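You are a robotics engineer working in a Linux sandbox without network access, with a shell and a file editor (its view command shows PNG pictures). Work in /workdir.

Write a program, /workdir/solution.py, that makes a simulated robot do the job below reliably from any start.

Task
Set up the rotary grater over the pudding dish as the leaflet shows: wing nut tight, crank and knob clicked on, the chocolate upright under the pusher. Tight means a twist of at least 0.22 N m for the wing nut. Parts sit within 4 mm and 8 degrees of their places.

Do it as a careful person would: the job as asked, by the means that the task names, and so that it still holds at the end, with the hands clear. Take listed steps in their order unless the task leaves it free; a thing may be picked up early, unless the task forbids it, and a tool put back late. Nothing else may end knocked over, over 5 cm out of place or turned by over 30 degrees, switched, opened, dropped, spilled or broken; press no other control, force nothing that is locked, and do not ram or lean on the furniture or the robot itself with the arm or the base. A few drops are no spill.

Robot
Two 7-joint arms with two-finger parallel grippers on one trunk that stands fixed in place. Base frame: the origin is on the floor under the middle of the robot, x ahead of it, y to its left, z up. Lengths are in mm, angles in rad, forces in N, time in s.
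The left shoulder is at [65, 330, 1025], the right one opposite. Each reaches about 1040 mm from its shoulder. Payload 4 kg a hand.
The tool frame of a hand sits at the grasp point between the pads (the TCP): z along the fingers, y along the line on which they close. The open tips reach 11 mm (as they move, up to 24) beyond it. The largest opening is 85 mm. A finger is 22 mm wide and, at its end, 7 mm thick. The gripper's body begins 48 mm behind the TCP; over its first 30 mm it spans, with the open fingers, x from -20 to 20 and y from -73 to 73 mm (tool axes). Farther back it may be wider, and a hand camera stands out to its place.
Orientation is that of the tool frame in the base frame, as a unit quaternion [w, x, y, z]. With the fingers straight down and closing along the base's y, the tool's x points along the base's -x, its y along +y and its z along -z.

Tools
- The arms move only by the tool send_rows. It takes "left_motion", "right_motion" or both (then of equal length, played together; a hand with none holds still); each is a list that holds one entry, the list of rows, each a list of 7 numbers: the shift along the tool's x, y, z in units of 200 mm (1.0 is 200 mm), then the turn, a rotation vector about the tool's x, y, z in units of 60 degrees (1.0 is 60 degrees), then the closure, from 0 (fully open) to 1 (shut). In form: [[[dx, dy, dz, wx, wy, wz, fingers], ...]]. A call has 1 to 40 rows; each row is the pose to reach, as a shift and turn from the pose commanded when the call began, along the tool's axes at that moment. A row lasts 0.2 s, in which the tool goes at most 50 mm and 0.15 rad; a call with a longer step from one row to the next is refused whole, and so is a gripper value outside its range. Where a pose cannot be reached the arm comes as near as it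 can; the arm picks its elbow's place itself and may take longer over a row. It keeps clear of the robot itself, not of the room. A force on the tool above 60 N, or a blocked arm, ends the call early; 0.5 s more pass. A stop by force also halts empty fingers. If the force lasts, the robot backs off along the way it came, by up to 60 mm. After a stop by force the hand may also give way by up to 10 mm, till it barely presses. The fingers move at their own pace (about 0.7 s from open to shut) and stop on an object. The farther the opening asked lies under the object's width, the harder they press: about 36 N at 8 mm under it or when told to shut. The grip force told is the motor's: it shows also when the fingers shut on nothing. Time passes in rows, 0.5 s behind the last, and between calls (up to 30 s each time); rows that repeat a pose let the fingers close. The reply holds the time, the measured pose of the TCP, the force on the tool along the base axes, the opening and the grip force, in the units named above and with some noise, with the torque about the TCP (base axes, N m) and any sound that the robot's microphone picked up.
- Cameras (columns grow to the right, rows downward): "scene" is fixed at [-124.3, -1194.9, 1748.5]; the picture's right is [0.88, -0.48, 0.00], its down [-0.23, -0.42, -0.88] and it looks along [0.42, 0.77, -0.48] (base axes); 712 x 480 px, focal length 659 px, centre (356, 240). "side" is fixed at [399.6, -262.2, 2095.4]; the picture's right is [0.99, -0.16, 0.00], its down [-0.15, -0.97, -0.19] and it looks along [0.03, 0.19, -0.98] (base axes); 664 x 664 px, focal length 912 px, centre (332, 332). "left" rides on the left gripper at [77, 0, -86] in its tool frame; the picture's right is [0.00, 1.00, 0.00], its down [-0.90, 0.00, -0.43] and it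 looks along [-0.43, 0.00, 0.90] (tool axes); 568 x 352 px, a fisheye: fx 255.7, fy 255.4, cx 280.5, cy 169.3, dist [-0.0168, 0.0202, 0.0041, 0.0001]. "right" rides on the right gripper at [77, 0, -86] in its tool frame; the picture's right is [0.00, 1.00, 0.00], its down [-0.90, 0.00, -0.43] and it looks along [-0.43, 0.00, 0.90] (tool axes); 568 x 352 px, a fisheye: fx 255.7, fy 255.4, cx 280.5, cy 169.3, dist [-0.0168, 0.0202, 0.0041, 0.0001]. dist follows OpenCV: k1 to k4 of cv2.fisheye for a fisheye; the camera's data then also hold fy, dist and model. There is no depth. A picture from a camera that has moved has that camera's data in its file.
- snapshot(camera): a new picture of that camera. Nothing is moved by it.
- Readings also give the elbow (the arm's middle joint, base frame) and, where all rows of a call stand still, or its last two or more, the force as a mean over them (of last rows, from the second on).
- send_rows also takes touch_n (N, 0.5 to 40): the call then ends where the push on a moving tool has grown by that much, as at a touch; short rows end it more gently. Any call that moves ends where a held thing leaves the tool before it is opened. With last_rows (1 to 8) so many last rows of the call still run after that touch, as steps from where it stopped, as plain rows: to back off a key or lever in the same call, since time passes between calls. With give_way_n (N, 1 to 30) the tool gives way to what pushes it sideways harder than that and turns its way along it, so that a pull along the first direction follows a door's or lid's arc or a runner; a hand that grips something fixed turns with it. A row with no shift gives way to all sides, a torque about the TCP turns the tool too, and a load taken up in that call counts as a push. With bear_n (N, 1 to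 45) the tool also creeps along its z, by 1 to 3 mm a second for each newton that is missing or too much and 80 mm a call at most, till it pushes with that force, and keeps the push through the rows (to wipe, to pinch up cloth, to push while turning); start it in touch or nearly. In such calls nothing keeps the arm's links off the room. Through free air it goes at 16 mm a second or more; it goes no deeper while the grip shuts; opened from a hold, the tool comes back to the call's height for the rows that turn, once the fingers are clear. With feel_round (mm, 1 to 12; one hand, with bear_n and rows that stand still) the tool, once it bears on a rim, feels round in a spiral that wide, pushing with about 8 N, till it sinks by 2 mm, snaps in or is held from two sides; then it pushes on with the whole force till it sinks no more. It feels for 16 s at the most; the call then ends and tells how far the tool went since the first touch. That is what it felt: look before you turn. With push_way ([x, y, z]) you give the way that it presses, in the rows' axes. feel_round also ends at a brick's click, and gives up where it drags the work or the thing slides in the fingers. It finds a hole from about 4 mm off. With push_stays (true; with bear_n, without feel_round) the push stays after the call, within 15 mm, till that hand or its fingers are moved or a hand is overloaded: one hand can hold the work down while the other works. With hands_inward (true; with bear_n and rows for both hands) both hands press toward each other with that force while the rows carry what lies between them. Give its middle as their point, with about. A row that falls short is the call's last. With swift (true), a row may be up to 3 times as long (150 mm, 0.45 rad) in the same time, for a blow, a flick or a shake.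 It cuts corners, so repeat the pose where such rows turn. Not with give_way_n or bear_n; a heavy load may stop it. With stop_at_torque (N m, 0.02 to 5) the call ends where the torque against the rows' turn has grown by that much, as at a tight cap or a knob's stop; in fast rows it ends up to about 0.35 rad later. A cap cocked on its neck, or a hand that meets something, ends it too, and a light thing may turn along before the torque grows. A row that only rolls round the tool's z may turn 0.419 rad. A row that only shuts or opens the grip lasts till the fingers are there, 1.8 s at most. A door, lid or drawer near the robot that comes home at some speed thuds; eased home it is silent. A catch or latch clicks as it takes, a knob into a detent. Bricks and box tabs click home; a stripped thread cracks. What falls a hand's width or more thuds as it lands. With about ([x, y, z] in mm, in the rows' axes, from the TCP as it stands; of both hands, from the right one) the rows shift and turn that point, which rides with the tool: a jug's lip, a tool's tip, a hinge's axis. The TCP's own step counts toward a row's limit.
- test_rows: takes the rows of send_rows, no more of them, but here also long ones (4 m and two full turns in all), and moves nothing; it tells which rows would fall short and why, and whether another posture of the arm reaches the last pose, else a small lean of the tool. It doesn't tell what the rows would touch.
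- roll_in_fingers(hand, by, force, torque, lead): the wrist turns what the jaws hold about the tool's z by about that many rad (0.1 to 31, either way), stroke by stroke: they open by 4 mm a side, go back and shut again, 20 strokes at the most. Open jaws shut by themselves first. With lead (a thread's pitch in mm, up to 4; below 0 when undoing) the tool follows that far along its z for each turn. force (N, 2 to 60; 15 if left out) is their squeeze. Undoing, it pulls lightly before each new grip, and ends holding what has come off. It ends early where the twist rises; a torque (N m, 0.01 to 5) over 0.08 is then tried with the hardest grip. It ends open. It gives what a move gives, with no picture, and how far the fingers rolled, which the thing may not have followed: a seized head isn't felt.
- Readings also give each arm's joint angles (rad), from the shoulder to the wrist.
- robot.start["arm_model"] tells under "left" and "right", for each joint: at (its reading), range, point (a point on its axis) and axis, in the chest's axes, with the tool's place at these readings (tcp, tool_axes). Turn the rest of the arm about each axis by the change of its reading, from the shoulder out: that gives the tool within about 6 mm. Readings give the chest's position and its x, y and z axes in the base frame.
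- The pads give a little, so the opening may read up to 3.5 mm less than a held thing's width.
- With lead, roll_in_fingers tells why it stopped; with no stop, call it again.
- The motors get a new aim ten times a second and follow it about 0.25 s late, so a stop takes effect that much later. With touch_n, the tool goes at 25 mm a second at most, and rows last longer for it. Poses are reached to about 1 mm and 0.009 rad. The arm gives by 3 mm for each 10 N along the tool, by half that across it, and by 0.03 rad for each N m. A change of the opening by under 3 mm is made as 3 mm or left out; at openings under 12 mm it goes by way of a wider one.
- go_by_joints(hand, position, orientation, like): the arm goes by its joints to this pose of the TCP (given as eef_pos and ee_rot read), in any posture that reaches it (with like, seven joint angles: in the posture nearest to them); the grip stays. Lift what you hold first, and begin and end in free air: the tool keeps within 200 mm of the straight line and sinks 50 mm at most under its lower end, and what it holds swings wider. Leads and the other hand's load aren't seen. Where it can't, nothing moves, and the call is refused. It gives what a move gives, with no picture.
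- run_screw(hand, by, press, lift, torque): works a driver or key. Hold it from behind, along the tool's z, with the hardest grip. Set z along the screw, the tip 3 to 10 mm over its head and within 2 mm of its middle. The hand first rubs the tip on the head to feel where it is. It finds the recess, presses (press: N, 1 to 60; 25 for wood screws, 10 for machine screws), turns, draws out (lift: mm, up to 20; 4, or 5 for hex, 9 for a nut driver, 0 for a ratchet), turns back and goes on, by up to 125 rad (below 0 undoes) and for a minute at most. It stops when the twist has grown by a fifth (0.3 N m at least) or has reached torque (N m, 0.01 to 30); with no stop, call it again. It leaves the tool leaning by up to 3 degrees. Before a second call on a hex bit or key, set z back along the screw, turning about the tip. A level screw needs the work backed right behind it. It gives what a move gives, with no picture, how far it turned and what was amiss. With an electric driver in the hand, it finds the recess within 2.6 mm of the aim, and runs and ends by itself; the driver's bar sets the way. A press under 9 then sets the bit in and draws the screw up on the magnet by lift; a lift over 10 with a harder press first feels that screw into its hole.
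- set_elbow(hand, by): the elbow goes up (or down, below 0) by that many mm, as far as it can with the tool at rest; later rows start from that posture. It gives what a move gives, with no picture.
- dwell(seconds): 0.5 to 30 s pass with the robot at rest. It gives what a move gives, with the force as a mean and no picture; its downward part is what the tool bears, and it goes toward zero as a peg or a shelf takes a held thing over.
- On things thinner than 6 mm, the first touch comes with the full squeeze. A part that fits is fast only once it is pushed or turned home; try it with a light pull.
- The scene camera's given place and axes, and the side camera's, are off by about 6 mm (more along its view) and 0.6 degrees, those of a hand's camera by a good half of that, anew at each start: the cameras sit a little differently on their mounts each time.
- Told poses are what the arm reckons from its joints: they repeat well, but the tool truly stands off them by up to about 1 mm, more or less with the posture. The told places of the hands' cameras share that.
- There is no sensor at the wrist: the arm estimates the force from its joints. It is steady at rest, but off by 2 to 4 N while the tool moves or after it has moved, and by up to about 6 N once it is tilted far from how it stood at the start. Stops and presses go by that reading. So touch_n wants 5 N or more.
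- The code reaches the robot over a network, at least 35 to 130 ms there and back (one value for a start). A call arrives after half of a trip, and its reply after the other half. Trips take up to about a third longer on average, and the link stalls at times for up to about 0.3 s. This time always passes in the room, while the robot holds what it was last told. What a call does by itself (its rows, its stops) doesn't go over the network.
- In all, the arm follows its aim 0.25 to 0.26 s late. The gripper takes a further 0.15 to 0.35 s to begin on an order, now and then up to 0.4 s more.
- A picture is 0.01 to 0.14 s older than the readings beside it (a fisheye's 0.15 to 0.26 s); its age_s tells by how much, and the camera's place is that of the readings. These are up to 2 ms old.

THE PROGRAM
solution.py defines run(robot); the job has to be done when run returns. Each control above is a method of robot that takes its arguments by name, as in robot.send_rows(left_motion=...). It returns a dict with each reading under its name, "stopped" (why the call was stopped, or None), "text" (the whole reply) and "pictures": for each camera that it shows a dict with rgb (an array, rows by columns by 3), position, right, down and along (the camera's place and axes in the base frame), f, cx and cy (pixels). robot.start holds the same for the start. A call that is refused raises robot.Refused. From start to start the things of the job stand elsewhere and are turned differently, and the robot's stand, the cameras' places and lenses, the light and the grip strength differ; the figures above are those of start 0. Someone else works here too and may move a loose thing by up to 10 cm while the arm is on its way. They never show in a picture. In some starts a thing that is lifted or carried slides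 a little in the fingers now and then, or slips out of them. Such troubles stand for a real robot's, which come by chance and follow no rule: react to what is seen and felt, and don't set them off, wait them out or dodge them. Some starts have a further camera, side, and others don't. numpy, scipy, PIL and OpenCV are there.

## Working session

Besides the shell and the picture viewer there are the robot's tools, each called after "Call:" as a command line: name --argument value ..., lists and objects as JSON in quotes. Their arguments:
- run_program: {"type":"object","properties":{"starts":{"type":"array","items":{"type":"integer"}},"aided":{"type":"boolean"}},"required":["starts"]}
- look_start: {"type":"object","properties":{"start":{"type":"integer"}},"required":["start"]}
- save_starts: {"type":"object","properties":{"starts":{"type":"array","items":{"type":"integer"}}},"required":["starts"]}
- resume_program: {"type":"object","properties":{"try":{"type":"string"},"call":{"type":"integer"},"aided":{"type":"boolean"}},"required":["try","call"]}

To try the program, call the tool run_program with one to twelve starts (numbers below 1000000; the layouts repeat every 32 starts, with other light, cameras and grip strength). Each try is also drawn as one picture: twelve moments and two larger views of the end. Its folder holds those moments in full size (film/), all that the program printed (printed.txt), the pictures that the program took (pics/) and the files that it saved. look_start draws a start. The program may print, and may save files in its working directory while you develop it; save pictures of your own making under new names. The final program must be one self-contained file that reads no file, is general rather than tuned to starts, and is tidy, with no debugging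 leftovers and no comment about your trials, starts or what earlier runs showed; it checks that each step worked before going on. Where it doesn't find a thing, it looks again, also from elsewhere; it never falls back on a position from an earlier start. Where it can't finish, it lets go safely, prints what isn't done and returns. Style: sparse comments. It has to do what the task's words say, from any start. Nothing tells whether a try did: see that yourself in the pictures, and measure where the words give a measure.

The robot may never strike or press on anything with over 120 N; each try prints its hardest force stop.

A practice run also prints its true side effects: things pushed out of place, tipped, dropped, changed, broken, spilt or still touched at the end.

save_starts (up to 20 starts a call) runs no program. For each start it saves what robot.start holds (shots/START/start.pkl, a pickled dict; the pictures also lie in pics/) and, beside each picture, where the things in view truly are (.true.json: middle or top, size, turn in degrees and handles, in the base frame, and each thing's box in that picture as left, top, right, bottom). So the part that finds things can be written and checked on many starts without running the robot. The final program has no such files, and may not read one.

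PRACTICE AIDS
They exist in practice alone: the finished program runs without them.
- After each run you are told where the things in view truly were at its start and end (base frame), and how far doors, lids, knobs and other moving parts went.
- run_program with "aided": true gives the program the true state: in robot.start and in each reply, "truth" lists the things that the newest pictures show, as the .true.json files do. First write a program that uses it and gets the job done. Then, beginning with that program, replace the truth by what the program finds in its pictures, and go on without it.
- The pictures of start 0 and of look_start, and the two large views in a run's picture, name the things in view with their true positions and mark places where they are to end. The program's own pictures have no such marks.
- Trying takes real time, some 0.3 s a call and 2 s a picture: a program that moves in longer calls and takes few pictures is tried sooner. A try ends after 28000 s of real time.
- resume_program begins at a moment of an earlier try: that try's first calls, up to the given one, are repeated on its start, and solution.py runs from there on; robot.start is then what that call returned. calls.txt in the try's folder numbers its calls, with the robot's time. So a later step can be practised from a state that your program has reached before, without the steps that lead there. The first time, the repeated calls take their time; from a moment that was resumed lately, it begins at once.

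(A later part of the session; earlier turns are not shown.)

```bash
cd /workdir && cat src/d_see.py src/j_watch.py
```

```text
# ---------------------------------------------------------------- fitting a part to pictures

ON_COUNTER = vec(15, 15, 0.2, 0.01, 0.01, 15)
FINE, WIDE = (3, 2, 1.5, 1.5), (8, 6, 4, 3, 2, 1.5, 1.5)
Match = namedtuple("Match", "pose share length")


def share(match):
    return match.share


def nudge(d):
    """Pose of a small shift (mm) and turn (degrees)."""
    return pose(d[:3], rot(np.radians(d[3:6])))


def fit(views, mesh, T0, spread, frame=None, screens=None, reaches=WIDE, focus=np.inf):
    """Lay the mesh's edges on those in the pictures. `spread` says how far the pose may be off along the axes
    of `frame`; edges within `focus` mm of it count most. Gives the pose, the share of the edges that the
    pictures bear out, and the length of the outline in sight."""
    frame = pose(T0[:3, 3]) if frame is None else frame
    local, x = inv(frame) @ T0, np.zeros(6)

    def place(x):
        return frame @ nudge(x) @ local

    for reach in reaches:
        T, seen = place(x), []
        for i, view in enumerate(views):
            idx, s, normal, outline = view.edge_points(mesh, T, screens[i] if screens else ())
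            if len(idx):
                P = mesh.edges[idx, 0] * (1 - s) + mesh.edges[idx, 1] * s
                uv = view.project(apply(T, P))
                to_end = np.linalg.norm(view.project(apply(T, mesh.edges[idx])) - uv[:, None], axis=2).min(1)
                offset, strength = view.find_edges(uv, normal, reach, np.clip(to_end, 1, 5))
                seen.append((view, P, normal, uv + offset[:, None] * normal, strength, outline))
        if sum(s[5].sum() for s in seen) < 8:
            return Match(T0, 0, 0)

        def residual(x):
            T = place(x)
            return np.concatenate([((view.project(apply(T, P)) - goal) * normal).sum(1) for view, P, normal, goal, *_ in seen])

        strength, outline = (np.concatenate([s[k] for s in seen]) for k in (4, 5))
        r = residual(x)
        J = np.stack([(residual(x + 0.01 * e) - r) / 0.01 for e in np.eye(6)], 1)
        far = np.linalg.norm(apply(inv(frame) @ T, np.concatenate([s[1] for s in seen])), axis=1)
        depth = np.concatenate([np.linalg.norm(apply(T, P) - view.T[:3, 3], axis=1) for view, P, *_ in seen])
        worth = np.minimum(depth / 100, 1) ** 3 / (1 + (far / focus) ** 2)
        trust = strength ** 2 / (strength ** 2 + 25) * np.where(outline, 1, 0.5) * worth
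        step = np.zeros(6)
        for _ in range(6):
            w = trust / (1 + ((r + J @ step) / (0.45 * reach)) ** 2) ** 2
            step = -np.linalg.solve(J.T @ (J * w[:, None]) + np.diag(2 / spread ** 2), J.T @ (w * r) + 2 * x / spread ** 2)
        x = x + step
    borne_out = (np.abs(r + J @ step) < np.maximum(1, 130 / depth)) & (strength > 2.5)
    weights = np.where(outline, 1, 0.3) * worth
    return Match(place(x), weights @ borne_out / (weights.sum() + 5), outline @ worth)


def camera_mount(pictures):
    """How a hand's camera truly sits, from pictures of its open fingers; None if they don't show well."""
    views, mesh = [View(pic) for pic in pictures], finger_mesh()
    for view in views:
        view.told = EYE
    best = Match(None, 0, 0)
    for x, y, z in [(0, 0, 0), *product((-3, 3), (0, -3, 3), (0, -6, 6))]:
        best = max(best, fit(views, mesh, shift(x, y, z), vec(5, 5, 5, 0.25, 0.25, 0.25)), key=share)
        if best.share > 0.9:
            break
    return inv(EYE) @ inv(best.pose) @ EYE if best.share > 0.75 else None


def camera_lean(views, at):
    """The mount, turned about the fingertips so that the things too lie where the pictures show them."""
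    mesh, tips, turns = scene(at), shift(z=5), [np.zeros(3)]
    for view in views:
        frame = view.told @ inv(EYE) @ tips
        match = fit([view], mesh, np.eye(4), vec(0.3, 0.3, 0.3, 0.6, 0.6, 0.6), frame, [[view.screen]])
        turns += [rotvec(inv(frame) @ match.pose @ frame)] * 2 * int(match.share > 0.5)
    return inv(EYE) @ tips @ pose(R=rot(-np.mean(turns, 0))) @ inv(tips) @ EYE @ views[0].mount


# ---------------------------------------------------------------- finding things

def plane(xs, ys, z):
    return np.stack([*np.meshgrid(xs, ys, indexing="ij"), np.full((len(xs), len(ys)), z)], -1)


def find_hob(views):
    """The front left corner of the dark hob in the light counter, or None."""
    P = plane(np.arange(100, 1000, 2), np.arange(-900, 500, 2), COUNTER + 2)
    X, Y, _ = plane(np.arange(-100, 101, 2), np.arange(-100, 101, 2), 0).transpose(2, 0, 1)
    hob = (X > 0) & (Y < 0)
    outside, inside = (X > -40) & ~hob & (np.maximum(-X, Y) < 30), hob & (np.minimum(X, -Y) < 30)
    pattern = (outside / outside.sum() - inside / inside.sum()).astype(np.float32)
    score = 0
    for view in views:
        uv = view.project(P)
        bright = np.clip((view.sample(view.channels, uv)[..., 0] - 55) / 25, -1, 1) * view.sees(uv)
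        score = score + np.maximum(cv2.filter2D(bright, -1, pattern) - 1, 0) ** 2
    return P.reshape(-1, 3)[score.argmax(), :2] if score.max() > 0.3 else None


@cache
def level_edges(name, k):
    """Points and directions of the level edges that a part in its k-th rest shows from above."""
    mesh, T, edges = MESH[name], rests(name)[k], []
    for S in spins(4):
        C = S @ turn(EX, 22) @ turn(EZ, 20) @ shift(z=1000) @ DOWN
        view = View(dict(rgb=np.full((300, 300, 3), 99), position=C[:3, 3], right=C[:3, 0], down=C[:3, 1], along=C[:3, 2],
                         f=1000, cx=150, cy=150))
        idx, s, _, _ = view.edge_points(mesh, T, step=1.5)
        a, b = apply(T, mesh.edges[idx, 0]), apply(T, mesh.edges[idx, 1])
        edges.append(np.c_[a + s * (b - a), unit(b - a)])
    edges = np.concatenate(edges)
    edges = np.random.default_rng(0).permutation(edges[np.abs(edges[:, 5]) < 0.4])[:130]
    return edges[:, :3], np.degrees(np.arctan2(edges[:, 4], edges[:, 3]))


class Scan:
    """For each place above the counter and each of eight directions: how well the views agree on a level edge there,
    the known things aside."""

    def __init__(self, views, low, high, known):
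        self.xs, self.ys = np.arange(low[0], high[0], 2), np.arange(low[1], high[1], 2)
        points = cloud(known)
        masks = [view.blind(points) for view in views]
        turns = np.exp(-2j * np.pi * np.arange(8) / 8).astype(np.complex64)[:, None, None]
        self.votes = []
        for z in range(0, 153, 4):
            P, total, count = plane(self.xs, self.ys, COUNTER + z).astype(np.float32), 0, 0.7
            for view, mask in zip(views, masks):
                uv = view.project(P)
                seen, flat = view.sees(uv, mask), view.sample(view.channels, uv)
                slope = cv2.Sobel(flat, -1, 0, 1) + 1j * cv2.Sobel(flat, -1, 1, 0)
                total = total - seen * (slope ** 2).sum(2) / ((np.abs(slope) ** 2).sum(2) + 600)
                count = count + seen
            self.votes.append(np.pad((100 * (turns * total).real / count).astype(np.int8), ((0, 0), (60, 60), (60, 60))))

    def guesses(self, name, k, height):
        """(score, pose) wherever the part might lie in its k-th rest on a top so high."""
        P, directions = level_edges(name, k)
        rest, (n, m), found = rests(name)[k], (len(self.xs), len(self.ys)), []
        period = 360 / (len(SPINS.get(name, "1")) if abs(rest[2, 2]) > 0.99 else 1)
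        for yaw in np.arange(0, period, max(2, 170 / RADIUS[name])):
            A = shift(z=height) @ turn(EZ, yaw)
            cells = np.round(apply(A, P) / vec(2, 2, 4)).astype(int) + (60, 60, 0)
            score = np.zeros((n, m), np.int16)
            for (i, j, z), way in zip(cells, np.round((directions + yaw) / 22.5).astype(int) % 8):
                score += self.votes[z][way, i:i + n, j:j + m]
            for _ in range(8):
                i, j = np.unravel_index(score.argmax(), score.shape)
                found.append((score[i, j] / len(P) / 100, shift(self.xs[i], self.ys[j], COUNTER) @ A @ rest))
                score[max(i - 6, 0):i + 7, max(j - 6, 0):j + 7] = 0
        return found


def centre(name, T):
    return apply(T, CENTRE[name])


def apart(name, A, B):
    """Distance (mm) and turn (degrees) between two poses of a part, its like sides aside."""
    return np.linalg.norm(centre(name, A) - centre(name, B)), min(gap(A @ S, B)[1] for S in ALIKE.get(name, [np.eye(4)]))


def resting(name, T):
    """The pose nearest to T in which the part rests on the counter."""
    down = -T[2, :3]
    options = [rest @ S for rest in rests(name)[name == "drum":] for S in ALIKE[name]]
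    rest = min(options, key=lambda A: angle(-A[2, :3], down))
    R = rot(np.radians(angle(-rest[2, :3], down)) * unit(np.cross(T[:3, :3] @ -rest[2, :3], -EZ))) @ T[:3, :3]
    return pose(vec(*centre(name, T)[:2], COUNTER + centre(name, rest)[2]) - R @ CENTRE[name], R)


# the ranges of redness and of lightness
RED, GREY, BLACK = ((0.2, 1), (0, 200)), ((-1, 0.3), (30, 200)), ((-1, 0.3), (0, 68))
COLOURS = dict(base=RED, housing=GREY, washer=BLACK, nut=GREY, dish=((-1, 0.5), (0, 200)), drum=((-1, 0.45), (30, 200)),
               crank=RED, knob=BLACK, hopper=GREY, chocolate=((-1, 0.42), (0, 68)), pusher=RED)


def right_colour(views, name, T, at):
    samples = [np.zeros((0, 2))]
    for view, hiding in zip(views, screens(views, name, T, at)):
        P = apply(T, CLOUD[name][::3])
        uv = view.project(P)[None]
        seen = view.sees(uv)
        for tris in hiding[1:]:
            seen &= ~hidden(P, tris, view.T[:3, 3])
        r, g, _ = view.sample(view.rgb, uv)[seen].T
        samples.append(np.c_[(r - g) / (r + g + 1), view.sample(view.channels, uv)[seen][:, 0]])
    samples = np.concatenate(samples)
    if not len(samples):
        return False
    low, high = np.transpose(COLOURS[name])
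    colour = np.median(samples, 0)
    return bool(((low < colour) & (colour < high)).all())


def stands(name, T, at):
    """Is the counter or the base's plate under the part?"""
    if apply(T, CLOUD[name])[:, 2].min() < COUNTER + PLATE / 2:
        return True
    return "base" in at and (np.abs(apply(inv(at["base"]), centre(name, T))[:2]) < (92, 64)).all()


def overlap(name, T, at):
    """Does the part at T stand where one of the others is?"""
    P = apply(T, CLOUD[name])
    for other, A in at.items():
        if other != name and np.linalg.norm(centre(name, T) - centre(other, A)) < RADIUS[name] + RADIUS[other]:
            if (cKDTree(apply(A, CLOUD[other])).query(P)[0] < 3.5).mean() > 0.45:
                return True
    return False


def screens(views, name, T, at):
    """For each view, the triangles of whatever may hide the part."""
    found = []
    for view in views:
        eye = view.T[:3, 3]
        sight = centre(name, T) - eye
        found.append([view.screen])
        for other, A in at.items():
            d = centre(other, A) - eye
            along = np.clip(d @ sight / (sight @ sight), 0, 1)
            if other != name and np.linalg.norm(d - along * sight) < RADIUS[other] + along * RADIUS[name]:
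                found[-1].append(apply(A, MESH[other].tris))
    return found


def refit(views, name, T, at, spread=ON_COUNTER, reaches=FINE):
    return fit(views, MESH[name], T, spread, pose(centre(name, T)), screens(views, name, T, at), reaches)


def polish(views, name, match, at, spread=ON_COUNTER):
    """The best of several fits that begin round the match."""
    middle = pose(centre(name, match.pose))
    for d in np.diag([2.5, 2.5, 0, 0, 0, 6])[[0, 1, 5]]:
        for sign in (1, -1):
            if match.share < 0.85:
                match = max(match, refit(views, name, middle @ nudge(sign * d) @ inv(middle) @ match.pose, at, spread), key=share)
    return match


def search(scan, views, name, at, ways, ruled_out):
    """The best match for a part among the things `at` their poses, for these ways to lie (rest, height of the top)."""
    guesses = sorted((g for way in ways for g in scan.guesses(name, *way)), key=lambda g: -g[0])
    tried, matches = list(ruled_out), [Match(None, 0, 0)]
    for score, T in guesses:
        if len(matches) > 5 + len(ways) or score < 0.1:
            break
        if any(far < 7 and turned < 25 for far, turned in (apart(name, T, A) for A in tried)):
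            continue
        tried.append(T)
        if stands(name, T, at) and right_colour(views, name, T, at) and not overlap(name, T, at):
            match = refit(views, name, T, at)
            matches += [match] * int(match.length > 1.5 * RADIUS[name])
    return polish(views, name, max(matches, key=share), at) if len(matches) > 1 else matches[0]


# ---------------------------------------------------------------- keeping track of the things

SURVEY = ((60, 100, -60), (200, 110, -45), (200, 270, 0), (190, 420, 45), (50, 420, 90), (50, 270, 30))
LEFT_SURVEY = ((60, 400, 30), (170, 440, -45), (110, 250, 0))
LARGE, SMALL = ("base", "housing", "drum", "dish", "hopper", "crank", "pusher"), ("chocolate", "knob", "washer", "nut")
NEAR_ALIKE = {"knob": shift(z=35) @ DOWN, "hopper": turn(EZ, 90), "pusher": turn(EZ, 90)}
IN_FINGERS, SLIPPED = vec(0.7, 0.3, 0.7, 0.5, 1.5, 0.5), vec(1.5, 0.4, 1.5, 1, 3, 1)
SEATED = vec(1.5, 1.5, 1.5, 3, 3, 3)


class Watch(Cell):
    def __init__(self, robot):
        super().__init__(robot)
        self.missing, self.ruled_out = set(LARGE + SMALL), defaultdict(list)
        self.oriented = False

    def assembly(self):
        return {name: T for name, T in self.at.items() if name not in self.loose and name != "rest"}

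    def aloft(self, name):
        return centre(name, self.at[name])[2] > COUNTER + 100

    def known(self):
        gone = self.missing | (set(self.assembly()) if "base" in self.missing else set())
        return {name: T for name, T in self.at.items() if name not in gone}

    def put(self, name, T):
        """Note a thing's new pose; what is mounted on the base goes with it."""
        if name == "base" and name in self.at:
            change = T @ inv(self.at[name])
            self.at.update({part: change @ A for part, A in self.assembly().items()})
        self.at[name] = T
        self.missing.discard(name)

    def calibrate(self, arm, views):
        for attempt in range(4):
            mount = camera_mount([view.pic for view in views]) if views else None
            if mount is not None:
                return self.remount(arm, views, mount)
            views += self.survey(arm, [(120, 400 - 90 * attempt, 40 * attempt)])
        raise Trouble(f"the {arm.side} camera doesn't show its fingers")

    def remount(self, arm, views, mount):
        arm.mount = mount
        for view in views:
            view.mount = mount

    def get_bearings(self):
        """Find the counter, tune the hands' cameras and find the parts."""
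        self.corner = find_hob([arm.view(self.reply) for arm in self.arms])
        if self.corner is None:
            self.corner = find_hob([View(self.robot.snapshot(camera="scene")["pictures"]["scene"], screen=np.zeros((0, 3, 3)))])
        if self.corner is None:
            raise Trouble("the counter isn't in sight")
        self.room, seen = kitchen(self.corner), {}
        for arm, stops in ((self.left, LEFT_SURVEY), (self.right, SURVEY)):
            seen[arm] = self.survey(arm, stops)
            self.calibrate(arm, seen[arm])
        views = seen[self.left] + seen[self.right]
        self.recognise(views, LARGE)
        for arm in (self.right, self.left, self.right) if self.at else ():
            self.remount(arm, seen[arm], camera_lean(seen[arm], self.at))
            for name, T in self.at.items():
                self.at[name] = refit(views, name, T, self.at).pose
        doubtful, self.oriented = self.recognise(views, LARGE) + self.recognise(views, SMALL), True
        self.confirm_finds(doubtful)

    def recognise(self, views, names, any_way=False):
        """Search the pictures for those of these things that are missing; gives the doubtful finds."""
        names, doubtful = [name for name in names if name in self.missing], []
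        if not names or not views:
            return doubtful
        masked = {name: T for name, T in self.known().items() if name != "base" or not any_way}
        scan = Scan(views, self.corner + (-60, -60), self.corner + (330, 540), masked)
        for name in names:
            ways = [(k, 0) for k in range(len(rests(name)) if any_way or name == "knob" else 1)]
            ways += [(k, PLATE) for k, _ in ways if any_way and name != "base"]
            match = search(scan, views, name, self.known(), ways, self.ruled_out[name])
            if match.share > 0.5:
                self.put(name, self.right_way_round(views, match.pose) if name == "base" else match.pose)
                doubtful += [name] * int(match.share < 0.62 or any_way)
                if name == "drum" and not any_way:
                    self.at["rest"] = shift(*apply(match.pose, (0, 0, 51))[:2], COUNTER) @ turn(EZ, heading(match.pose[:3, 2]))
        return doubtful

    def right_way_round(self, views, T):
        """The base's plate looks the same from both ends; what stands on it tells them apart."""
        mounted = [MESH[name].at(inv(self.at["base"]) @ A) for name, A in self.assembly().items() if name != "base"]
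        fittings, hiding = sum(mounted, base_fittings()), screens(views, "base", T, self.known())
        T = max((T @ S for S in spins(2)), key=lambda A: fit(views, fittings, A, ON_COUNTER / 5, None, hiding, FINE).share)
        return refit(views, "base", T, self.known()).pose

    def confirm_finds(self, names):
        for name in names:
            views = self.look_closely(centre(name, self.at[name]))
            if views and not self.locate(views[0], name):
                self.ruled_out[name].append(self.at[name])

    def find_missing(self):
        """Look for the missing things round where they were, then all over the counter."""
        spots = [centre(name, self.at[name])[:2] - self.corner for name in self.missing & set(self.at)]
        near = [(*np.clip(p + (0, 45 * np.sign(yaw)), 0, (260, 480)), yaw) for p in spots for yaw in (-70, 0, 70)]
        arm = self.left if near and self.parked(self.right) else self.right
        rounds = [(arm, near), (self.other(arm), near), (self.right, SURVEY), (self.left, [(x, y, -yaw) for x, y, yaw in SURVEY])]
        views = []
        for arm, stops in rounds:
            if self.missing and stops:
                views = self.survey(arm, stops) + views[:6]
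                for any_way in (False, True, True):
                    self.confirm_finds(self.recognise(views, LARGE + SMALL, any_way))
        self.ruled_out.clear()

    def locate(self, view, name):
        """Take a loose part's pose anew from a close picture; false if it isn't there."""
        T = self.at[name]
        match = polish([view], name, refit([view], name, T, self.at, reaches=WIDE), self.at)
        if name in NEAR_ALIKE and (name != "knob" or abs(T[2, 2]) < 0.5):
            rival = moved(resting(name, match.pose @ NEAR_ALIKE[name]), PLATE * EZ * (centre(name, T)[2] > COUNTER + PLATE + 9))
            match = max(match, polish([view], name, refit([view], name, rival, self.at), self.at), key=share)
        if match.share < (0.5 if right_colour([view], name, match.pose, self.at) else 0.75):
            self.missing.add(name)
            return False
        self.put(name, match.pose)
        return True

    def locate_assembly(self, view, focus):
        """Take the pose of the base and all on it anew, going most by what is near the focus."""
        base = self.at["base"]
        parts = {name: inv(base) @ T for name, T in self.assembly().items()}
        firm = scene({name: T for name, T in parts.items() if name not in ("crank", "knob", "chocolate", "pusher")})
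        hiding = [[view.screen] + [apply(T, MESH[name].tris) for name, T in self.at.items() if name not in parts or name == "crank"]]
        level = shift(*base[:2, 3], COUNTER) @ turn(EZ, heading(base[:3, 0]))

        def near(T):
            return fit([view], firm, T, vec(4, 4, 0.15, 0.03, 0.03, 1.5), pose(focus), hiding, WIDE, 60)

        match = near(level)
        if match.share < 0.48:
            pushed = max((near(moved(level, vec(*d, 0))) for d in np.r_[circle(8, 6), circle(16, 10)]), key=share)
            match = near(pushed.pose) if pushed.share > max(match.share + 0.15, 0.5) else match
        if match.share > 0.4:
            self.put("base", match.pose)
        elif match.share < 0.22 and match.length > 25:
            self.missing.add("base")
            raise Trouble("the base isn't where it was")

    def locate_in_hand(self, view, arm):
        """Take the held part's pose in the fingers anew; it may have slid down or turned between the pads."""
        name, T = arm.holds, arm.T
        mesh, hiding = MESH[name], screens([view], name, T @ arm.held, self.at)
        pads = T @ shift(z=tip_reach(arm.opening) - 8)
        match = fit([view], mesh, T @ arm.held, IN_FINGERS, pads, hiding, FINE)
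        if match.share < 0.68:
            down = unit(-T[2, :3] * vec(1, 0, 1) + 0.01 * EZ)
            slides = [d * down for d in (0, 4, 8, 12, 17)] + [-4 * down, 4 * np.cross(EY, down), -4 * np.cross(EY, down)]
            best = 0.1
            for slide, turned, twisted in product(slides, (0, -8, 8, -18, 18), (0, -8, 8) if name == "knob" else (0,)):
                start = pads @ nudge(np.r_[slide, twisted, turned, 0]) @ inv(pads) @ T @ arm.held
                slipped = fit([view], mesh, start, SLIPPED, pads, hiding, WIDE[2:])
                far, swung = gap(inv(pads) @ slipped.pose @ inv(T @ arm.held) @ pads, np.eye(4))
                gain = slipped.share - match.share - min(0.015 * far + 0.01 * swung, 0.2)
                if gain > best and slipped.share > 0.5:
                    best, found = gain, slipped
            if best > 0.1:
                # depth shows only in the part's size, so a small change of it counts for nothing
                sight = unit(centre(name, self.at[name]) - view.T[:3, 3])
                deeper, doubt = (centre(name, found.pose) - centre(name, self.at[name])) @ sight, 45 / RADIUS[name]
                match = found._replace(pose=moved(found.pose, -np.clip(deeper, -doubt, doubt) * sight))
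        if match.share > 0.4:
            arm.held, self.at[name] = inv(T) @ match.pose, match.pose
        return match.share

    def locate_crank(self, view):
        """Take the crank's swing anew, from where its bare pin stands out; if the knob hides that, from its edges."""
        plumb, eye = self.at["housing"] @ SEATS["crank"].pose, view.T[:3, 3]
        before = screens([view], "crank", self.at["crank"], self.at)
        hiding = np.concatenate(before[0] + [lathe((12.4, 0), (12.4, 19)).at(plumb).tris])

        def contrast(T):
            axis = apply(T, [(PIN, 0, z) for z in range(9, 29)])
            P = axis[:, None] + np.arange(-6.25, 6.3, 0.5)[:, None] * unit(np.cross(T[:3, 2], axis[0] - eye))
            uv = view.project(P)
            seen = view.shows(uv).all(1) & ~hidden(P[:, 0], hiding, eye) & ~hidden(P[:, -1], hiding, eye)
            colour = (view.sample(view.channels, uv) * vec(0.3, 1, 1))[seen].sum(0) / (seen.sum() + 2)
            left, right = (np.linalg.norm(side.mean(0) - colour[5:-5].mean(0)) for side in (colour[:5], colour[-5:]))
            return np.sqrt(left * right)

        T = max((plumb @ turn(EZ, swung) for swung in np.arange(-30, 30.1, 0.25)), key=contrast)
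        if contrast(T) < 25:
            match = max((fit([view], MESH["crank"], plumb @ turn(EZ, swung), vec(0.3, 0.3, 0.3, 0.1, 0.1, 4), plumb, before, FINE)
                         for swung in range(-24, 25, 6)), key=share)
            T = match.pose if match.share > 0.4 else self.at["crank"]
        self.at["crank"] = T

    def locate_chocolate(self, views):
        """Take the chocolate's place anew and give its offsets and its twist; in the dark chute only its hue shows it."""
        hopper = refit(views[:1], "hopper", self.at["hopper"], self.at, SEATED, WIDE[1:]).pose
        top = moved(self.at["housing"], (hopper - self.at["hopper"])[:3, 3] * (1, 1, 0)) @ SEATS["pusher"].pose
        P, twists = plane(np.arange(-20, 20.1, 0.5), np.arange(-20, 20.1, 0.5), 0), np.arange(-16, 17)
        near, far = np.sort(np.abs(P[..., :2]), -1).transpose(2, 0, 1)
        square = ((11.2 - far) * np.exp(-0.5 * ((11.2 - far) / 1.5) ** 2) * (near < 10)).astype(np.float32)
        middle, scores = far < 6, []
        for twist in twists:
            spots = apply(top @ turn(EZ, twist), P)
            light, red, yellow = np.mean([view.sample(view.channels, view.project(spots)) for view in views], 0).transpose(2, 0, 1)
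            hue = (red - 0.6 * yellow) / np.maximum(light, np.median(light[middle]) + 1e-3)
            scores.append(cv2.filter2D(np.clip(hue - np.median(hue[middle]), -0.5, 0.15).astype(np.float32), -1, square)[middle])
        best = np.max(scores, 1)
        x, y, _ = apply(turn(EZ, twists[best.argmax()]), P[middle][scores[best.argmax()].argmax()])
        y = np.clip(y, -3, 3)
        self.at["chocolate"] = top @ shift(x, y, -30)
        return x, y, np.average(twists, weights=np.maximum(best - 0.85 * best.max(), 1e-9))

    def locate_wings(self, view):
        """Take the wing nut's turn anew, if the picture clearly shows another."""
        T, play = self.at["nut"], vec(0.4, 0.4, 1, 0.5, 0.5, 6)
        matches = [refit([view], "nut", T @ turn(EZ, turned), self.at, play) for turned in range(0, 180, 12)]
        if max(matches, key=share).share > max(matches[0].share + 0.15, 0.5):
            self.at["nut"] = max(matches, key=share).pose

    def watch(self, view):
        """Notice if a thing in the picture has been moved."""
        for name in self.loose - self.missing - {arm.holds for arm in self.arms} | {"base"}:
            T = self.at[name]
            if np.linalg.norm(centre(name, T) - view.T[:3, 3]) < 330 and not self.aloft(name):
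                match = refit([view], name, T, self.at, reaches=WIDE)
                if match.length > 1.5 * RADIUS[name] + 10 and match.share < 0.2:
                    self.missing.add(name)
```

```bash
cd /workdir && cat src/k_handle.py src/l_next.py
```

```text
# ---------------------------------------------------------------- taking, carrying and setting down

HOVER = 55


class Handler(Watch):
    def holder(self, name):
        return next((arm for arm in self.arms if arm.holds == name), None)

    def take(self, plan):
        arm, name = plan.arm, plan.name
        self.park(self.other(arm))
        arm.open_to(plan.width + PLAY)
        self.travel(arm, plan.poses[0], plan.postures[1])
        arm.go(moved(plan.pick, HOVER * EZ))
        view, before = arm.look(), self.at[name]
        if not self.aloft(name):
            self.locate(view, name)
        self.watch(view)
        if self.missing:
            raise Trouble(f"the {' and the '.join(sorted(self.missing))} can't be seen where expected")
        alike = spins(360) if len(SPINS[name]) > 4 else SPINS[name]
        pick = min((self.at[name] @ S @ inv(before) @ plan.pick for S in alike), key=lambda T: gap(T, plan.pick)[1])
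        far, turned = gap(pick, plan.pick)
        if far > 7 or turned > 12:
            raise Trouble(f"the {name} lies otherwise than thought")
        self.missing.add(name)
        arm.go(moved(pick, 35 * EZ), touch_n=12)
        arm.go(pick, step=4, touch_n=10)
        arm.open_to(0)
        if not -4.5 < arm.opening - plan.width < 3:
            raise Trouble(f"the fingers have missed the {name}")
        self.missing.discard(name)
        arm.holds, arm.held, arm.width = name, inv(arm.T) @ pick @ plan.held, arm.opening
        arm.go(moved(arm.T, 25 * EZ), step=8)

    def fetch(self, plan):
        """Bring the part before its goal."""
        arm = self.busy = plan.arm
        if not arm.holds:
            self.take(plan)
        self.park(self.other(arm))
        for T, q in zip(plan.poses, plan.postures[1:]):
            arm.hop(q, T)

    def let_go(self, arm):
        arm.holds, width = None, arm.opening
        for wider in (3.5, PLAY - 2):
            arm.open_to(min(85, width + wider))
        self.withdraw(arm)

    def lower(self, arm):
        """Straight down until the held part stands, and leave it there."""
        name = arm.holds
        height = apply(self.at[name], CLOUD[name])[:, 2].min() - COUNTER
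        if not arm.slide(-max(height - 8, 0) * EZ, step=5, touch_n=8)["stopped"]:
            arm.slide(-(min(height, 8) + 4) * EZ, step=1.5, touch_n=6)
        self.let_go(arm)

    def set_down(self, plan):
        arm, name = plan.arm, plan.name
        self.fetch(plan)
        self.locate_in_hand(arm.look(), arm)
        T = moved(plan.goal.pose @ inv(arm.held), plan.goal.out)
        if any(Planner(self, name, self.at).places(arm.held, plan.width, [plan.goal])):
            arm.go(T, step=8, touch_n=12)
        self.lower(arm)
        self.at[name] = resting(name, self.at[name])
        self.locate(arm.look(), name)

    def free_spots(self, name, keep_clear):
        """Places on the counter, well apart, where the part can stand; the roomiest and handiest first."""
        P = plane(np.arange(0, 260, 15), np.arange(30, 480, 15), 0).reshape(-1, 3) + self.on_counter(0, 0)
        taken = np.r_[cloud({k: T for k, T in self.at.items() if k != name}), np.reshape(keep_clear, (-1, 3))]
        room = cKDTree(taken[:, :2]).query(P[:, :2])[0] - min(RADIUS[name], 65)
        far = np.max([np.linalg.norm((P - arm.chain.shoulder)[:, :2], axis=1) for arm in self.arms], 0)
        worth = np.minimum(room, 40) - 0.03 * np.linalg.norm(P - centre(name, self.at[name]), axis=1) - 0.15 * np.maximum(far - 600, 0)
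        spots = []
        for k in np.argsort(-worth):
            if room[k] > 6 and all(np.linalg.norm(P[k] - spot) > 70 for spot in spots):
                spots.append(P[k])
        return spots[:5]

    def lay_anew(self, name, suits, keep_clear=()):
        """A plan that lays the part elsewhere so that it suits what comes next; `suits` gives the cost of that."""
        planner, seat, options = Planner(self, name, self.at, self.holder(name)), seat_of(name, self.at, self.loose), []
        others = cKDTree(cloud({k: T for k, T in self.at.items() if k != name}))
        for k, rest in list(enumerate(rests(name)))[name == "drum":1 if name == "dish" else None]:
            unusual = 0 if k == 0 and name != "knob" else 60 + centre(name, rest)[2]
            if k and name in ("housing", "crank", "nut") and angle(rest[2, :3], self.at[name][2, :3]) < 10:
                unusual = 20
            for rank, spot in enumerate(self.free_spots(name, keep_clear)):
                for S in spins(8)[:max(1, 8 // len(SPINS[name])) if abs(rest[2, 2]) > 0.99 else 8]:
                    T = pose(spot) @ S @ rest
                    P = apply(T, CLOUD[name][::4])
                    if self.over_counter(P).all() and others.query(P, distance_upper_bound=6)[0].min() > 5:
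                        options.append((unusual + 22 * rank + apart(name, T, seat)[1] / 2, T))
        best, weighed = None, 0
        for _, T in sorted(options, key=lambda option: option[0])[:80]:
            plan = planner.best([Goal(T @ A, 25 * EZ, 0) for A in ALIKE[name]], effort=20)
            if plan and (best is None or plan.cost + 10 < best.cost):
                plan, weighed = plan._replace(cost=plan.cost + suits(self.at | {name: T})), weighed + 1
                if plan.cost < (best.cost if best else np.inf):
                    best = plan
            if best and best.cost < 50 + 4 * weighed:
                break
        return best


# ---------------------------------------------------------------- deciding what to move next

EASY = 40


class Strategy(Handler):
    def __init__(self, robot):
        super().__init__(robot)
        self.detours, self.shut, self.laid = Counter(), {}, set()

    def foreseen(self, name, at):
        """The things as they will stand when it is this part's turn."""
        return at | {part: seat_of(part, at, self.loose) for part in earlier(name) if part in self.loose}

    def seat_plan(self, name, at=None):
        """The plan that mounts the part now or, with the things `at` other poses, when its turn has come."""
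        things = self.at if at is None else self.foreseen(name, at)
        planner = Planner(self, name, things, self.holder(name) if at is None else None, earlier(name))
        backed = (lambda plan: self.backing_pose(plan, things) is not None) if name in CLICKED else None
        return planner.best(seat_goals(name, things, self.loose), backed, 120 if at is None else 40)

    def seat_cost(self, name, at):
        plan = self.seat_plan(name, at)
        return plan.cost if plan else np.inf

    def backing_pose(self, plan, at):
        """Tool pose and posture in which the other hand backs the drum while the plan's hand pushes."""
        arm, other = plan.arm, self.other(plan.arm)
        points = cloud({k: T for k, T in at.items() if k not in (plan.name, "drum")})
        space = self.space(other, points, hand_balls(36), alone=True)
        C, r = arm_balls(arm.chain, np.array(plan.postures[-2:]), hand_balls(plan.width))
        space.balls = np.r_[space.balls, np.c_[C[0], r], np.c_[C[1], r]]
        best = np.inf, None
        for cost, T in sorted(backing(at["drum"]), key=lambda option: option[0]):
            before = moved(T, 10 * at["drum"][:3, 2])
            if cost < best[0] and min(hand_clearance(A, 36, points) for A in [T] + upward(before)) > 6:
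                Q, effort = space.thread([space.postures(A, 14) for A in (moved(before, 60 * EZ), T)], other.q)
                if cost + effort < best[0]:
                    best = cost + effort, (T, Q[0])
        return best[1]

    def aside(self, name, keep_clear=()):
        """A plan that lays the part out of the way, if possible so that it is easy to mount from there."""
        return self.lay_anew(name, lambda at: min(self.seat_cost(name, at), 70), keep_clear)

    def shut_in(self, name):
        """Will the parts mounted before it leave hardly a way to take this one?"""
        def ways(at):
            planner = Planner(self, name, at)
            grips = (T for cost, _, T, _ in planner.grips() if cost < 30)
            return len(list(islice((T for T in grips if any(len(planner.stage(arm, T)[0]) for arm in self.arms)), 12)))

        if name not in self.shut or apart(name, self.shut[name][0], self.at[name])[0] > 5:
            then = ways({k: T for k, T in self.foreseen(name, self.at).items() if k not in later(name)})
            self.shut[name] = self.at[name], then < 5 and ways({k: self.at[k] for k in (name, "base")}) > 2 * then + 1
        return self.shut[name][1]

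    def make_way(self, name):
        """A plan that moves a loose thing which hinders the mounting of this part."""
        others = {k: self.at[k] for k in self.loose - {name}}
        ideal = self.seat_plan(name, {k: T for k, T in self.at.items() if k not in others})
        blockers = in_the_way(ideal, others) if ideal and ideal.cost < EASY else []
        return next(filter(None, (self.aside(k, swept(ideal)) for k in blockers)), None)

    def clear_round(self, name):
        """A plan that moves the nearest loose thing away from this part or its seat."""
        spots = np.array([centre(name, self.at[name]), centre(name, seat_of(name, self.at, self.loose))])
        far = {k: np.linalg.norm((spots - centre(k, self.at[k]))[:, :2], axis=1).min() - RADIUS[k] for k in self.loose - {name}}
        clear = np.concatenate([disc(spot, RADIUS[name] + 60) for spot in spots])
        return next(filter(None, (self.aside(k, clear) for k in sorted(far, key=far.get) if far[k] < RADIUS[name] + 55)), None)

    def next_move(self, name):
        """A plan, and whether it mounts the part or only makes way for that or for a later part."""
        holding = self.holder(name)
        for part in [] if holding else later(name):
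            plan = self.detours[part] < 2 and self.shut_in(part) and self.aside(part, disc(self.at["base"][:3, 3], 125))
            if plan:
                self.detours[part] += 1
                return plan, False
        direct = self.seat_plan(name)
        if direct and (self.detours[name] > 2 or direct.cost < EASY * (2 if holding or name in self.laid else 1)):
            return direct, True
        self.detours[name] += 1
        if self.detours[name] > 8:
            raise Lost(f"there is no way to bring the {name} to its place")
        plan = (not holding and self.make_way(name)) or self.lay_anew(name, lambda at: self.seat_cost(name, at))
        if direct and (not plan or plan.name == name and plan.cost > direct.cost + 5):
            return direct, True
        plan = plan or (self.aside(name) if holding else self.clear_round(name) or self.aside(name))
        if not plan:
            raise Lost(f"there is no way to take the {name}")
        self.laid.add(plan.name)
        return plan, False

    def set_aside(self, name, keep_clear=()):
        plan = self.aside(name, keep_clear)
        if plan is None:
            raise Lost(f"there is no place to put the {name} aside")
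        self.set_down(plan)
```

```bash
cd /workdir && cat src/m_job.py
```

```text
# ---------------------------------------------------------------- the job

SWING = 58
TIGHT = 0.42


class Wrench:
    """An arm at work on the wing nut; its swing round the stud is in degrees, and falls as the nut goes on."""

    def __init__(self, arm, base, tilt):
        self.arm, self.base, self.tilt, self.stud = arm, base, tilt, base @ STUD
        self.idle, self.narrowest, self.upset = self.twist(), np.inf, False

    @property
    def swing(self):
        return heading((inv(self.base) @ self.arm.T)[:3, 2]) - 90

    @property
    def pried(self):
        """Do the wings force the pads off the hub? That takes over twice the twist that is asked for."""
        return self.narrowest + 1.1 < self.arm.opening < 27

    def twist(self):
        """The torque on the hand about the stud, in N m."""
        lever = (self.arm.T - self.stud)[:3, 3] / 1000
        return (self.arm.moment + np.cross(lever, self.arm.force))[2]

    def at(self, swing):
        return wrench(self.base, swing, self.tilt)

    def swings(self, to, step):
        return np.linspace(self.swing, to, int(abs(to - self.swing) / step) + 2)[1:].tolist()

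    def way(self, to):
        return [self.at(swing) for swing in self.swings(to, 8) + [to] * 2]

    def grip(self, swing):
        self.arm.check(self.arm.follow(self.way(swing)))
        self.arm.open_to(0, self.at(swing))
        self.narrowest, self.upset = self.arm.opening, self.arm.opening < 12

    def drive(self, to, piece):
        """Turn the nut, `piece` degrees at a time, until it resists; true if it ends early."""
        for goal in self.swings(to, piece):
            turns = [turn(EZ, swing - self.swing) for swing in self.swings(goal, 8) + [goal] * 3]
            reply = self.arm.follow([self.stud @ R @ inv(self.stud) @ self.arm.T for R in turns], stop_at_torque=0.9)
            self.narrowest = min(self.narrowest, self.arm.opening)
            self.upset = self.narrowest < 12 or "out of reach" in reply["text"]
            if reply["stopped"] or self.upset or self.pried or self.twist() - self.idle > TIGHT + 0.12:
                return True
        return False

    def lag(self, expected):
        """By how many degrees the gripped wings trail the pads."""
        if self.arm.opening > 31:
            return np.clip(expected + 4, 60, 85)
        return 11 if self.arm.opening < 18 else np.degrees(np.arcsin(self.arm.opening / 34.2)) - 6

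    def release(self):
        """Open the fingers; gives the twist that this lets off, which is free of the reading's own bias."""
        loaded = self.twist()
        self.arm.open_to(46)
        self.idle = self.twist()
        return loaded - self.idle

    def holds_again(self, end):
        """Take the nut once more and turn it the last bit to this swing; true if it resists again."""
        end = max(end, -SWING - 2)
        self.grip(min(end + 10, SWING))
        self.drive(end, 12)
        blocked = self.pried or bool(self.arm.cell.reply["stopped"])
        return (self.release() > TIGHT - 0.08 or blocked) and not self.upset


class Job(Strategy):
    def __init__(self, robot):
        super().__init__(robot)
        self.tight, self.screwed, self.landings, self.unseen = False, 0, 0, set()

    def aim(self, plan, own_turn):
        """Look at the held part and its seat; gives the seat, with the part's own turn in it."""
        arm, name = plan.arm, plan.name
        view = arm.look()
        self.locate_in_hand(view, arm)
        self.locate_assembly(view, plan.goal.pose[:3, 3] + 0.4 * plan.goal.out)
        if name == "knob":
            self.locate_crank(view)
        self.watch(view)
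        seat = seat_of(name, self.at, self.loose) @ own_turn
        if name == "knob":
            seat[:3, :3] = (self.at["housing"] @ SEATS["crank"].pose @ own_turn)[:3, :3]
        far, turned = gap(seat @ inv(arm.held), plan.goal.pose @ inv(plan.held))
        if (far > 8 or turned > 10) and not any(Planner(self, name, self.at).places(arm.held, plan.width, [plan.goal._replace(pose=seat)])):
            raise Trouble(f"the {name} has shifted in the fingers")
        return seat

    def insert(self, arm, seat, aside):
        """Slide the held part along its axis into its seat, or else back out. It is aimed `aside` mm farther from
        the camera, the way in which a picture tells least."""
        name, way, lead, slack = arm.holds, -seat[:3, 2], SEATS[arm.holds].lead, SEATS[arm.holds].slack
        sight = seat[:3, 3] - lead * way - (arm.T @ EYE)[:3, 3]
        T = moved(seat @ inv(arm.held), aside * unit(sight - (sight @ way) * way))

        def short():
            if arm.opening < arm.width - 5:
                raise Trouble(f"the {name} has slipped out of the fingers")
            return (T[:3, 3] - arm.T[:3, 3]) @ way

        arm.go(moved(T, (4 - lead) * way), step=5, rest=2, touch_n=10)
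        arm.move(moved(T, (0 if name == "chocolate" else 4) * way), step=1.5, touch_n=7)
        if short() > slack - 0.5 and name != "knob":
            arm.slide(-2 * way)
            arm.follow([arm.T] * 3, bear_n=8, feel_round=4, push_way=(way @ arm.T[:3, :3]).tolist())
        if short() < slack:
            return True
        arm.go(moved(arm.T, (short() - lead) * way), step=5)
        return False

    def back_drum(self, plan):
        other, found = self.other(plan.arm), self.backing_pose(plan, self.at)
        if found is None:
            raise Trouble("the other hand can't get behind the drum")
        (T, posture), out = found, self.at["drum"][:3, 2]
        other.open_to(36)
        self.travel(other, moved(T, 10 * out + 60 * EZ), posture)
        other.go(moved(T, 10 * out), step=8, touch_n=12)
        other.move(moved(T, -4 * out), step=1, touch_n=5)
        other.slide(0.8 * out)

    def click_on(self, arm, way):
        """Press with both hands toward each other until the part snaps on; if no snap is heard, try it with a pull."""
        name, ways = arm.holds, {arm: way, self.other(arm): -way}
        idle = {hand: hand.force for hand in ways}

        def push(hand):
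            return (idle[hand] - hand.force) @ ways[hand]

        def press(steps):
            self.call("send_rows", **{hand.side + "_motion": hand.rows([moved(hand.T, d * ways[hand])] * 3) for hand, d in steps.items()})

        for force in np.arange(7, 48 if name == "crank" else 32, 4):
            if not self.snapped:
                press({hand: np.clip(0.4 * (force - push(hand)), -2, 4) for hand in ways})
        for _ in range(4):
            if max(map(push, ways)) > 3:
                press({hand: -0.35 * max(push(hand) + 1, 0) for hand in ways})
        if self.snapped:
            return True
        T = arm.T
        arm.move(moved(T, -SEATS[name].lead * way), step=1, touch_n=6)
        if arm.opening < arm.width - 5:
            raise Trouble(f"the {name} has slipped out of the fingers")
        return gap(T, arm.T)[0] < 6

    def seat(self, plan):
        arm, name, other = plan.arm, plan.name, self.other(plan.arm)
        own_turn = inv(seat_of(name, self.at, self.loose)) @ plan.goal.pose
        self.fetch(plan)
        if name in CLICKED:
            self.back_drum(plan)
        for aside in (0, 1.5, -1.5, 0):
            seat, self.snapped = self.aim(plan, own_turn), False
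            done = self.insert(arm, seat, aside) and (name not in CLICKED or self.click_on(arm, -seat[:3, 2]))
            if done:
                break
        if name in CLICKED:
            other.move(moved(other.T, 10 * self.at["drum"][:3, 2]), step=5)
            self.withdraw(other)
        if not done:
            self.set_aside(name)
            raise Trouble(f"the {name} doesn't go in")
        if name == "knob":
            self.at["crank"] = self.at["housing"] @ SEATS["crank"].pose
            plumb = self.at["crank"] @ SEATS["knob"].pose
            arm.slide(plumb[:3, 3] - seat[:3, 3], step=2, touch_n=10)
            seat = plumb
        self.loose.discard(name)
        arm.holds, self.at[name] = None, moved(seat, -27.3 * EZ) if name == "chocolate" else seat
        self.let_go(arm)
        self.confirm(name, [arm.look()])
        if name == "chocolate":
            self.check_landing(arm)

    def check_landing(self, arm):
        """The chocolate falls the last bit and may bounce aside or askew; then it comes out again, after the hopper."""
        arm.open_to(85)
        views = self.look_at(arm, apply(self.at["chocolate"], 30 * EZ), heading(arm.T[:3, 0]), 90, 160)
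        if views and self.landings < 3:
            x, y, twist = self.locate_chocolate(views + [arm.look() for _ in range(4)])
            if np.hypot(x, 0.65 * y) > 2.9 or abs(twist) > 5.3:
                self.landings += 1
                self.loose |= {"hopper", "chocolate"}

    def sits(self, name, views):
        """Do the pictures show the part in its seat?"""
        T = self.at[name]
        if name == "chocolate":  # in the dark chute it shows no edges
            return right_colour(views, name, T, self.at) and self.sits("hopper", views)
        match = polish(views, name, refit(views, name, T, self.at, SEATED, WIDE[1:]), self.at, SEATED)
        return match.share > 0.4 and apart(name, match.pose, T)[0] < 5

    def confirm(self, name, views):
        """Make sure that the part is in its seat; it counts as loose again if it shows elsewhere."""
        T = self.at[name]
        if self.sits(name, views) or any(self.sits(name, self.look_closely(centre(name, T), *way)) for way in ((0, 80), (60, 50), (-60, 50))):
            return
        self.loose.add(name)
        self.missing.add(name)
        self.find_missing()
        if name not in self.missing:
            raise Trouble(f"the {name} isn't in its place")
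        self.loose.discard(name)
        self.put(name, T)
        self.unseen.add(name)

    def nut_postures(self):
        """The arm and lean that turn the wing nut most easily, and the posture to begin in."""
        base, points, best = self.at["base"], cloud({k: T for k, T in self.at.items() if k not in ("nut", "washer", "base")}), (np.inf,)
        for arm, tilt in product(self.arms, (45, 50, 40)):
            poses = [wrench(base, 0, tilt) @ shift(z=-45)] + [wrench(base, swing, tilt) for swing in (0, 30, SWING, 30, 0, -30, -SWING)]
            space = self.space(arm, points, hand_balls(46), alone=True)
            Q, cost = space.thread([space.postures(T, 14) for T in poses], arm.q)
            free = min(hand_clearance(T, 46, points) for T in poses)
            if free > 3 and Q:
                strokes = [wrench(base, SWING * np.sin(a), tilt) for a in np.arange(0, 11, np.pi / 10)]
                cost += 20 / free + abs(tilt - 45) / 2 + max(60 - space.elbow_room(Q[0], strokes), 0) / 2
                best = min(best, (cost + 12 * self.setbacks["dish", arm], arm, tilt, Q[0]), key=lambda option: option[0])
        if len(best) == 1:
            raise Lost("there is no room to turn the wing nut")
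        return best[1:]

    def tighten(self):
        """Turn the wing nut stroke by stroke, taking it now by its hub, now by its wing tips."""
        arm, tilt, posture = self.nut_postures()
        self.busy = arm
        self.park(self.other(arm))
        arm.open_to(46)
        self.travel(arm, wrench(self.at["base"], 0, tilt) @ shift(z=-45), posture)
        view = arm.look()
        self.locate_assembly(view, self.at["nut"][:3, 3])
        self.locate_wings(view)
        hand, careful, on_tips = Wrench(arm, self.at["base"], tilt), False, 0
        wings = heading((inv(hand.base) @ self.at["nut"])[:3, 0]) - 90
        arm.go(hand.at(0), step=5, touch_n=12)
        for _ in range(50):
            wings, careful = (wings + SWING - 18) % 180 - SWING + 18, careful or self.screwed > 5.2 * 360
            start = min(wings, SWING)
            if self.space(arm).elbow_room(arm.q, hand.way(start) + [hand.at(s) for s in np.linspace(start, -SWING, 12)]) < 0:
                self.setbacks["dish", arm] += 1
                break
            hand.grip(start)
            if hand.upset:
                hand.release()
                break
            on_tips = on_tips + 1 if careful and arm.opening > 25 else 0
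            if on_tips:  # under load the wing tips slide on the pads
                stopped = hand.drive(start - 24, 6.5)
            else:
                stopped = hand.drive(-SWING, 12.5 if careful else 180)
            lag, pried, strain = hand.lag(wings - start), hand.pried, hand.release()
            self.screwed += max(wings - hand.swing - lag, 0)
            wings = hand.swing + lag
            self.at["nut"] = hand.stud @ shift(z=max(20.6 - self.screwed / 360, 14.5)) @ turn(EZ, wings + 90)
            careful = careful or (stopped or strain > TIGHT) and self.screwed > 4 * 360
            if careful and not hand.upset:
                self.tight = pried or strain > TIGHT and hand.holds_again(hand.swing - 5) or on_tips > 2 and hand.holds_again(-SWING - 2)
            if self.tight or hand.upset:
                break
        arm.follow(hand.way(np.clip(hand.swing, -40, 40)))
        arm.go(arm.T @ shift(z=-25), step=8)
        self.withdraw(arm)
        if hand.narrowest < 12 and self.screwed < 180:
            view = arm.look()
            self.locate_assembly(view, self.at["nut"][:3, 3])
            self.confirm("nut", [view])
        if not self.tight:
            raise Trouble("the wing nut isn't tight yet")

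    def turn_base(self):
        """Slide the base round by its post until its stud is on the robot's side; first clear the room for that."""
        base, others = self.at["base"], {k: T for k, T in self.at.items() if k != "base"}
        points, offsets = cloud(others), plane(np.arange(-24, 25, 4), np.arange(-24, 25, 4), 0).reshape(-1, 3)
        spots = base[:3, 3] + offsets
        room = np.minimum(cKDTree(points * (1, 1, 0)).query(spots * (1, 1, 0))[0], room_gap(self.walls, spots))
        best = (np.minimum(room, 118) - 0.15 * np.linalg.norm(offsets, axis=1)).argmax()
        if room[best] < 110:
            name = min(self.loose, key=lambda k: np.linalg.norm((apply(others[k], CLOUD[k]) - spots[best])[:, :2], axis=1).min())
            return self.set_aside(name, disc(spots[best], 120))

        def way(base, by):
            return [pose(spots[best]) @ turn(EZ, a) @ pose(R=base[:3, :3]) for a in np.linspace(0, by, int(abs(by) / 6) + 2)]

        options, short_way = [(np.inf,)], wrap(-90 - heading(base[:3, 0]))
        for arm, S, tilt, by in product(self.arms, spins(4), (0, 20, -20), (short_way, short_way - 360 * np.sign(short_way))):
            grip = POST @ S @ pinch(across(0, 16), tilt, 22, 12)
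            poses = [moved(base @ grip, 70 * EZ), base @ grip] + [T @ grip for T in way(base, by)[::-4][::-1]]
            if abs(by) < 200 and min(hand_clearance(T, 40, points) for T in poses) > 8:
                space = self.space(arm, points, hand_balls(40), alone=True)
                Q, cost = space.thread([space.postures(T, 14) for T in poses], arm.q)
                cost += max(60 - space.elbow_room(Q[0], poses), 0) / 2 if Q else 0
                options.append((cost + abs(tilt) / 5 + 12 * self.setbacks["housing", arm], arm, grip, by, Q))
        if min(option[0] for option in options) == np.inf:
            raise Lost("the base can't be turned")
        _, arm, grip, by, Q = min(options, key=lambda option: option[0])
        self.busy = arm
        self.park(self.other(arm))
        arm.open_to(40)
        self.travel(arm, moved(base @ grip, 70 * EZ), Q[0])
        view = arm.look()
        self.locate_assembly(view, (base @ POST)[:3, 3])
        self.watch(view)
        if self.missing:
            raise Trouble("something has been moved")
        base = self.at["base"]
        arm.go(base @ grip, step=5, touch_n=10)
        self.missing.add("base")
        arm.open_to(0)
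        if abs(arm.opening - 22) > 4:
            raise Trouble("the fingers have missed the post")
        arm.go(moved(arm.T, 12 * EZ), step=3, rest=2)
        arm.check(arm.follow([moved(T @ grip, 4 * EZ) for T in way(base, by)[:1] * 3 + way(base, by) + way(base, by)[-1:]]))
        self.put("base", way(base, by)[-1])
        arm.move(moved(arm.T, -12 * EZ), step=3, rest=2)
        arm.open_to(40)
        arm.go(moved(arm.T, 70 * EZ), step=10)
        self.locate_assembly(arm.look(), (self.at["base"] @ POST)[:3, 3])

    def recover(self):
        """After a mishap: give up what has slipped out, and get the empty hands clear."""
        for arm in self.arms:
            if arm.holds and arm.opening < arm.width - 5:
                self.missing.add(arm.holds)
                arm.holds = None
            if not arm.holds:
                if arm.closure > 0.99:
                    arm.open_to(min(85, arm.opening + PLAY))
                self.withdraw(arm)

    def find_again(self, name):
        """Find the missing things; the part in hand may have fallen right into its seat."""
        if name in self.missing and name in self.at and name not in CLICKED and "base" not in self.missing:
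            before, self.at[name] = self.at[name], seat_of(name, self.at, self.loose)
            if apart(name, before, self.at[name])[0] < SEATS[name].lead + 15 and name != "chocolate":
                if self.sits(name, self.look_closely(centre(name, self.at[name]))):
                    self.loose.discard(name)
                    return self.missing.discard(name)
            self.at[name] = before
        self.find_missing()
        if self.missing:
            raise Lost(f"can't find the {' and the '.join(sorted(self.missing))}")

    def step(self):
        """Do the next thing; false when nothing is left."""
        name = next((name for name in SEATS if name in self.loose), None)
        held = next((arm.holds for arm in self.arms if arm.holds), None)
        if not self.oriented:
            self.get_bearings()
        elif held and (held != name or "base" in self.missing):
            self.set_aside(held)
        elif self.missing and not held:
            self.find_again(name)
        elif name == "housing" and not held and abs(wrap(heading(self.at["base"][:3, 0]) + 90)) > 35:
            self.turn_base()
        elif "chocolate" in self.loose and not held and self.aloft("chocolate"):
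            self.loose.add("hopper")
            self.set_aside("hopper" if self.aloft("hopper") else "chocolate")
        elif "nut" not in self.loose and not self.tight:
            self.tighten()
        elif name:
            plan, mounts = self.next_move(name)
            self.seat(plan) if mounts else self.set_down(plan)
        else:
            return self.inspect()
        return True

    def inspect(self):
        """A last look at the whole; true if something has come loose."""
        views = self.look_closely(centre("hopper", self.at["hopper"]), 0, 65)
        for name in ("dish", "crank", "knob", "hopper", "pusher"):
            self.unseen.discard(name)
            self.confirm(name, views)
        return bool(self.loose)

    def do(self):
        troubles, troubled = Counter(), False
        while True:
            try:
                if troubled:
                    self.recover()
                troubled, self.busy = False, None
                if not self.step():
                    return
            except (Trouble, self.robot.Refused) as trouble:
                print("trying again:", trouble)
                name, troubled = next((name for name in SEATS if name in self.loose), None), True
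                troubles[name] += 1
                self.setbacks[name, self.busy] += troubles[name] > 1 or "arm" in str(trouble)
                if troubles[name] > 9:
                    raise Lost("too many things went wrong")

    def finish(self):
        """Put down what is still held, take the hands clear, and tell what isn't done."""
        for arm in self.arms if self.room else ():
            with suppress(Trouble, self.robot.Refused):
                if arm.holds:
                    self.lower(arm)
                self.recover()
                self.park(arm)
        undone = [f"the {name} isn't mounted" for name in SEATS if name in self.loose]
        undone += [f"the {name} can't be seen in its place" for name in sorted(self.unseen - self.loose)]
        undone += ["the wing nut isn't tight"] * (not self.tight)
        print("not done: " + "; ".join(undone) if undone else "the grater is set up")


def run(robot):
    job = Job(robot)
    try:
        job.do()
    except Lost as reason:
        print("giving up:", reason)
    finally:
        job.finish()
```

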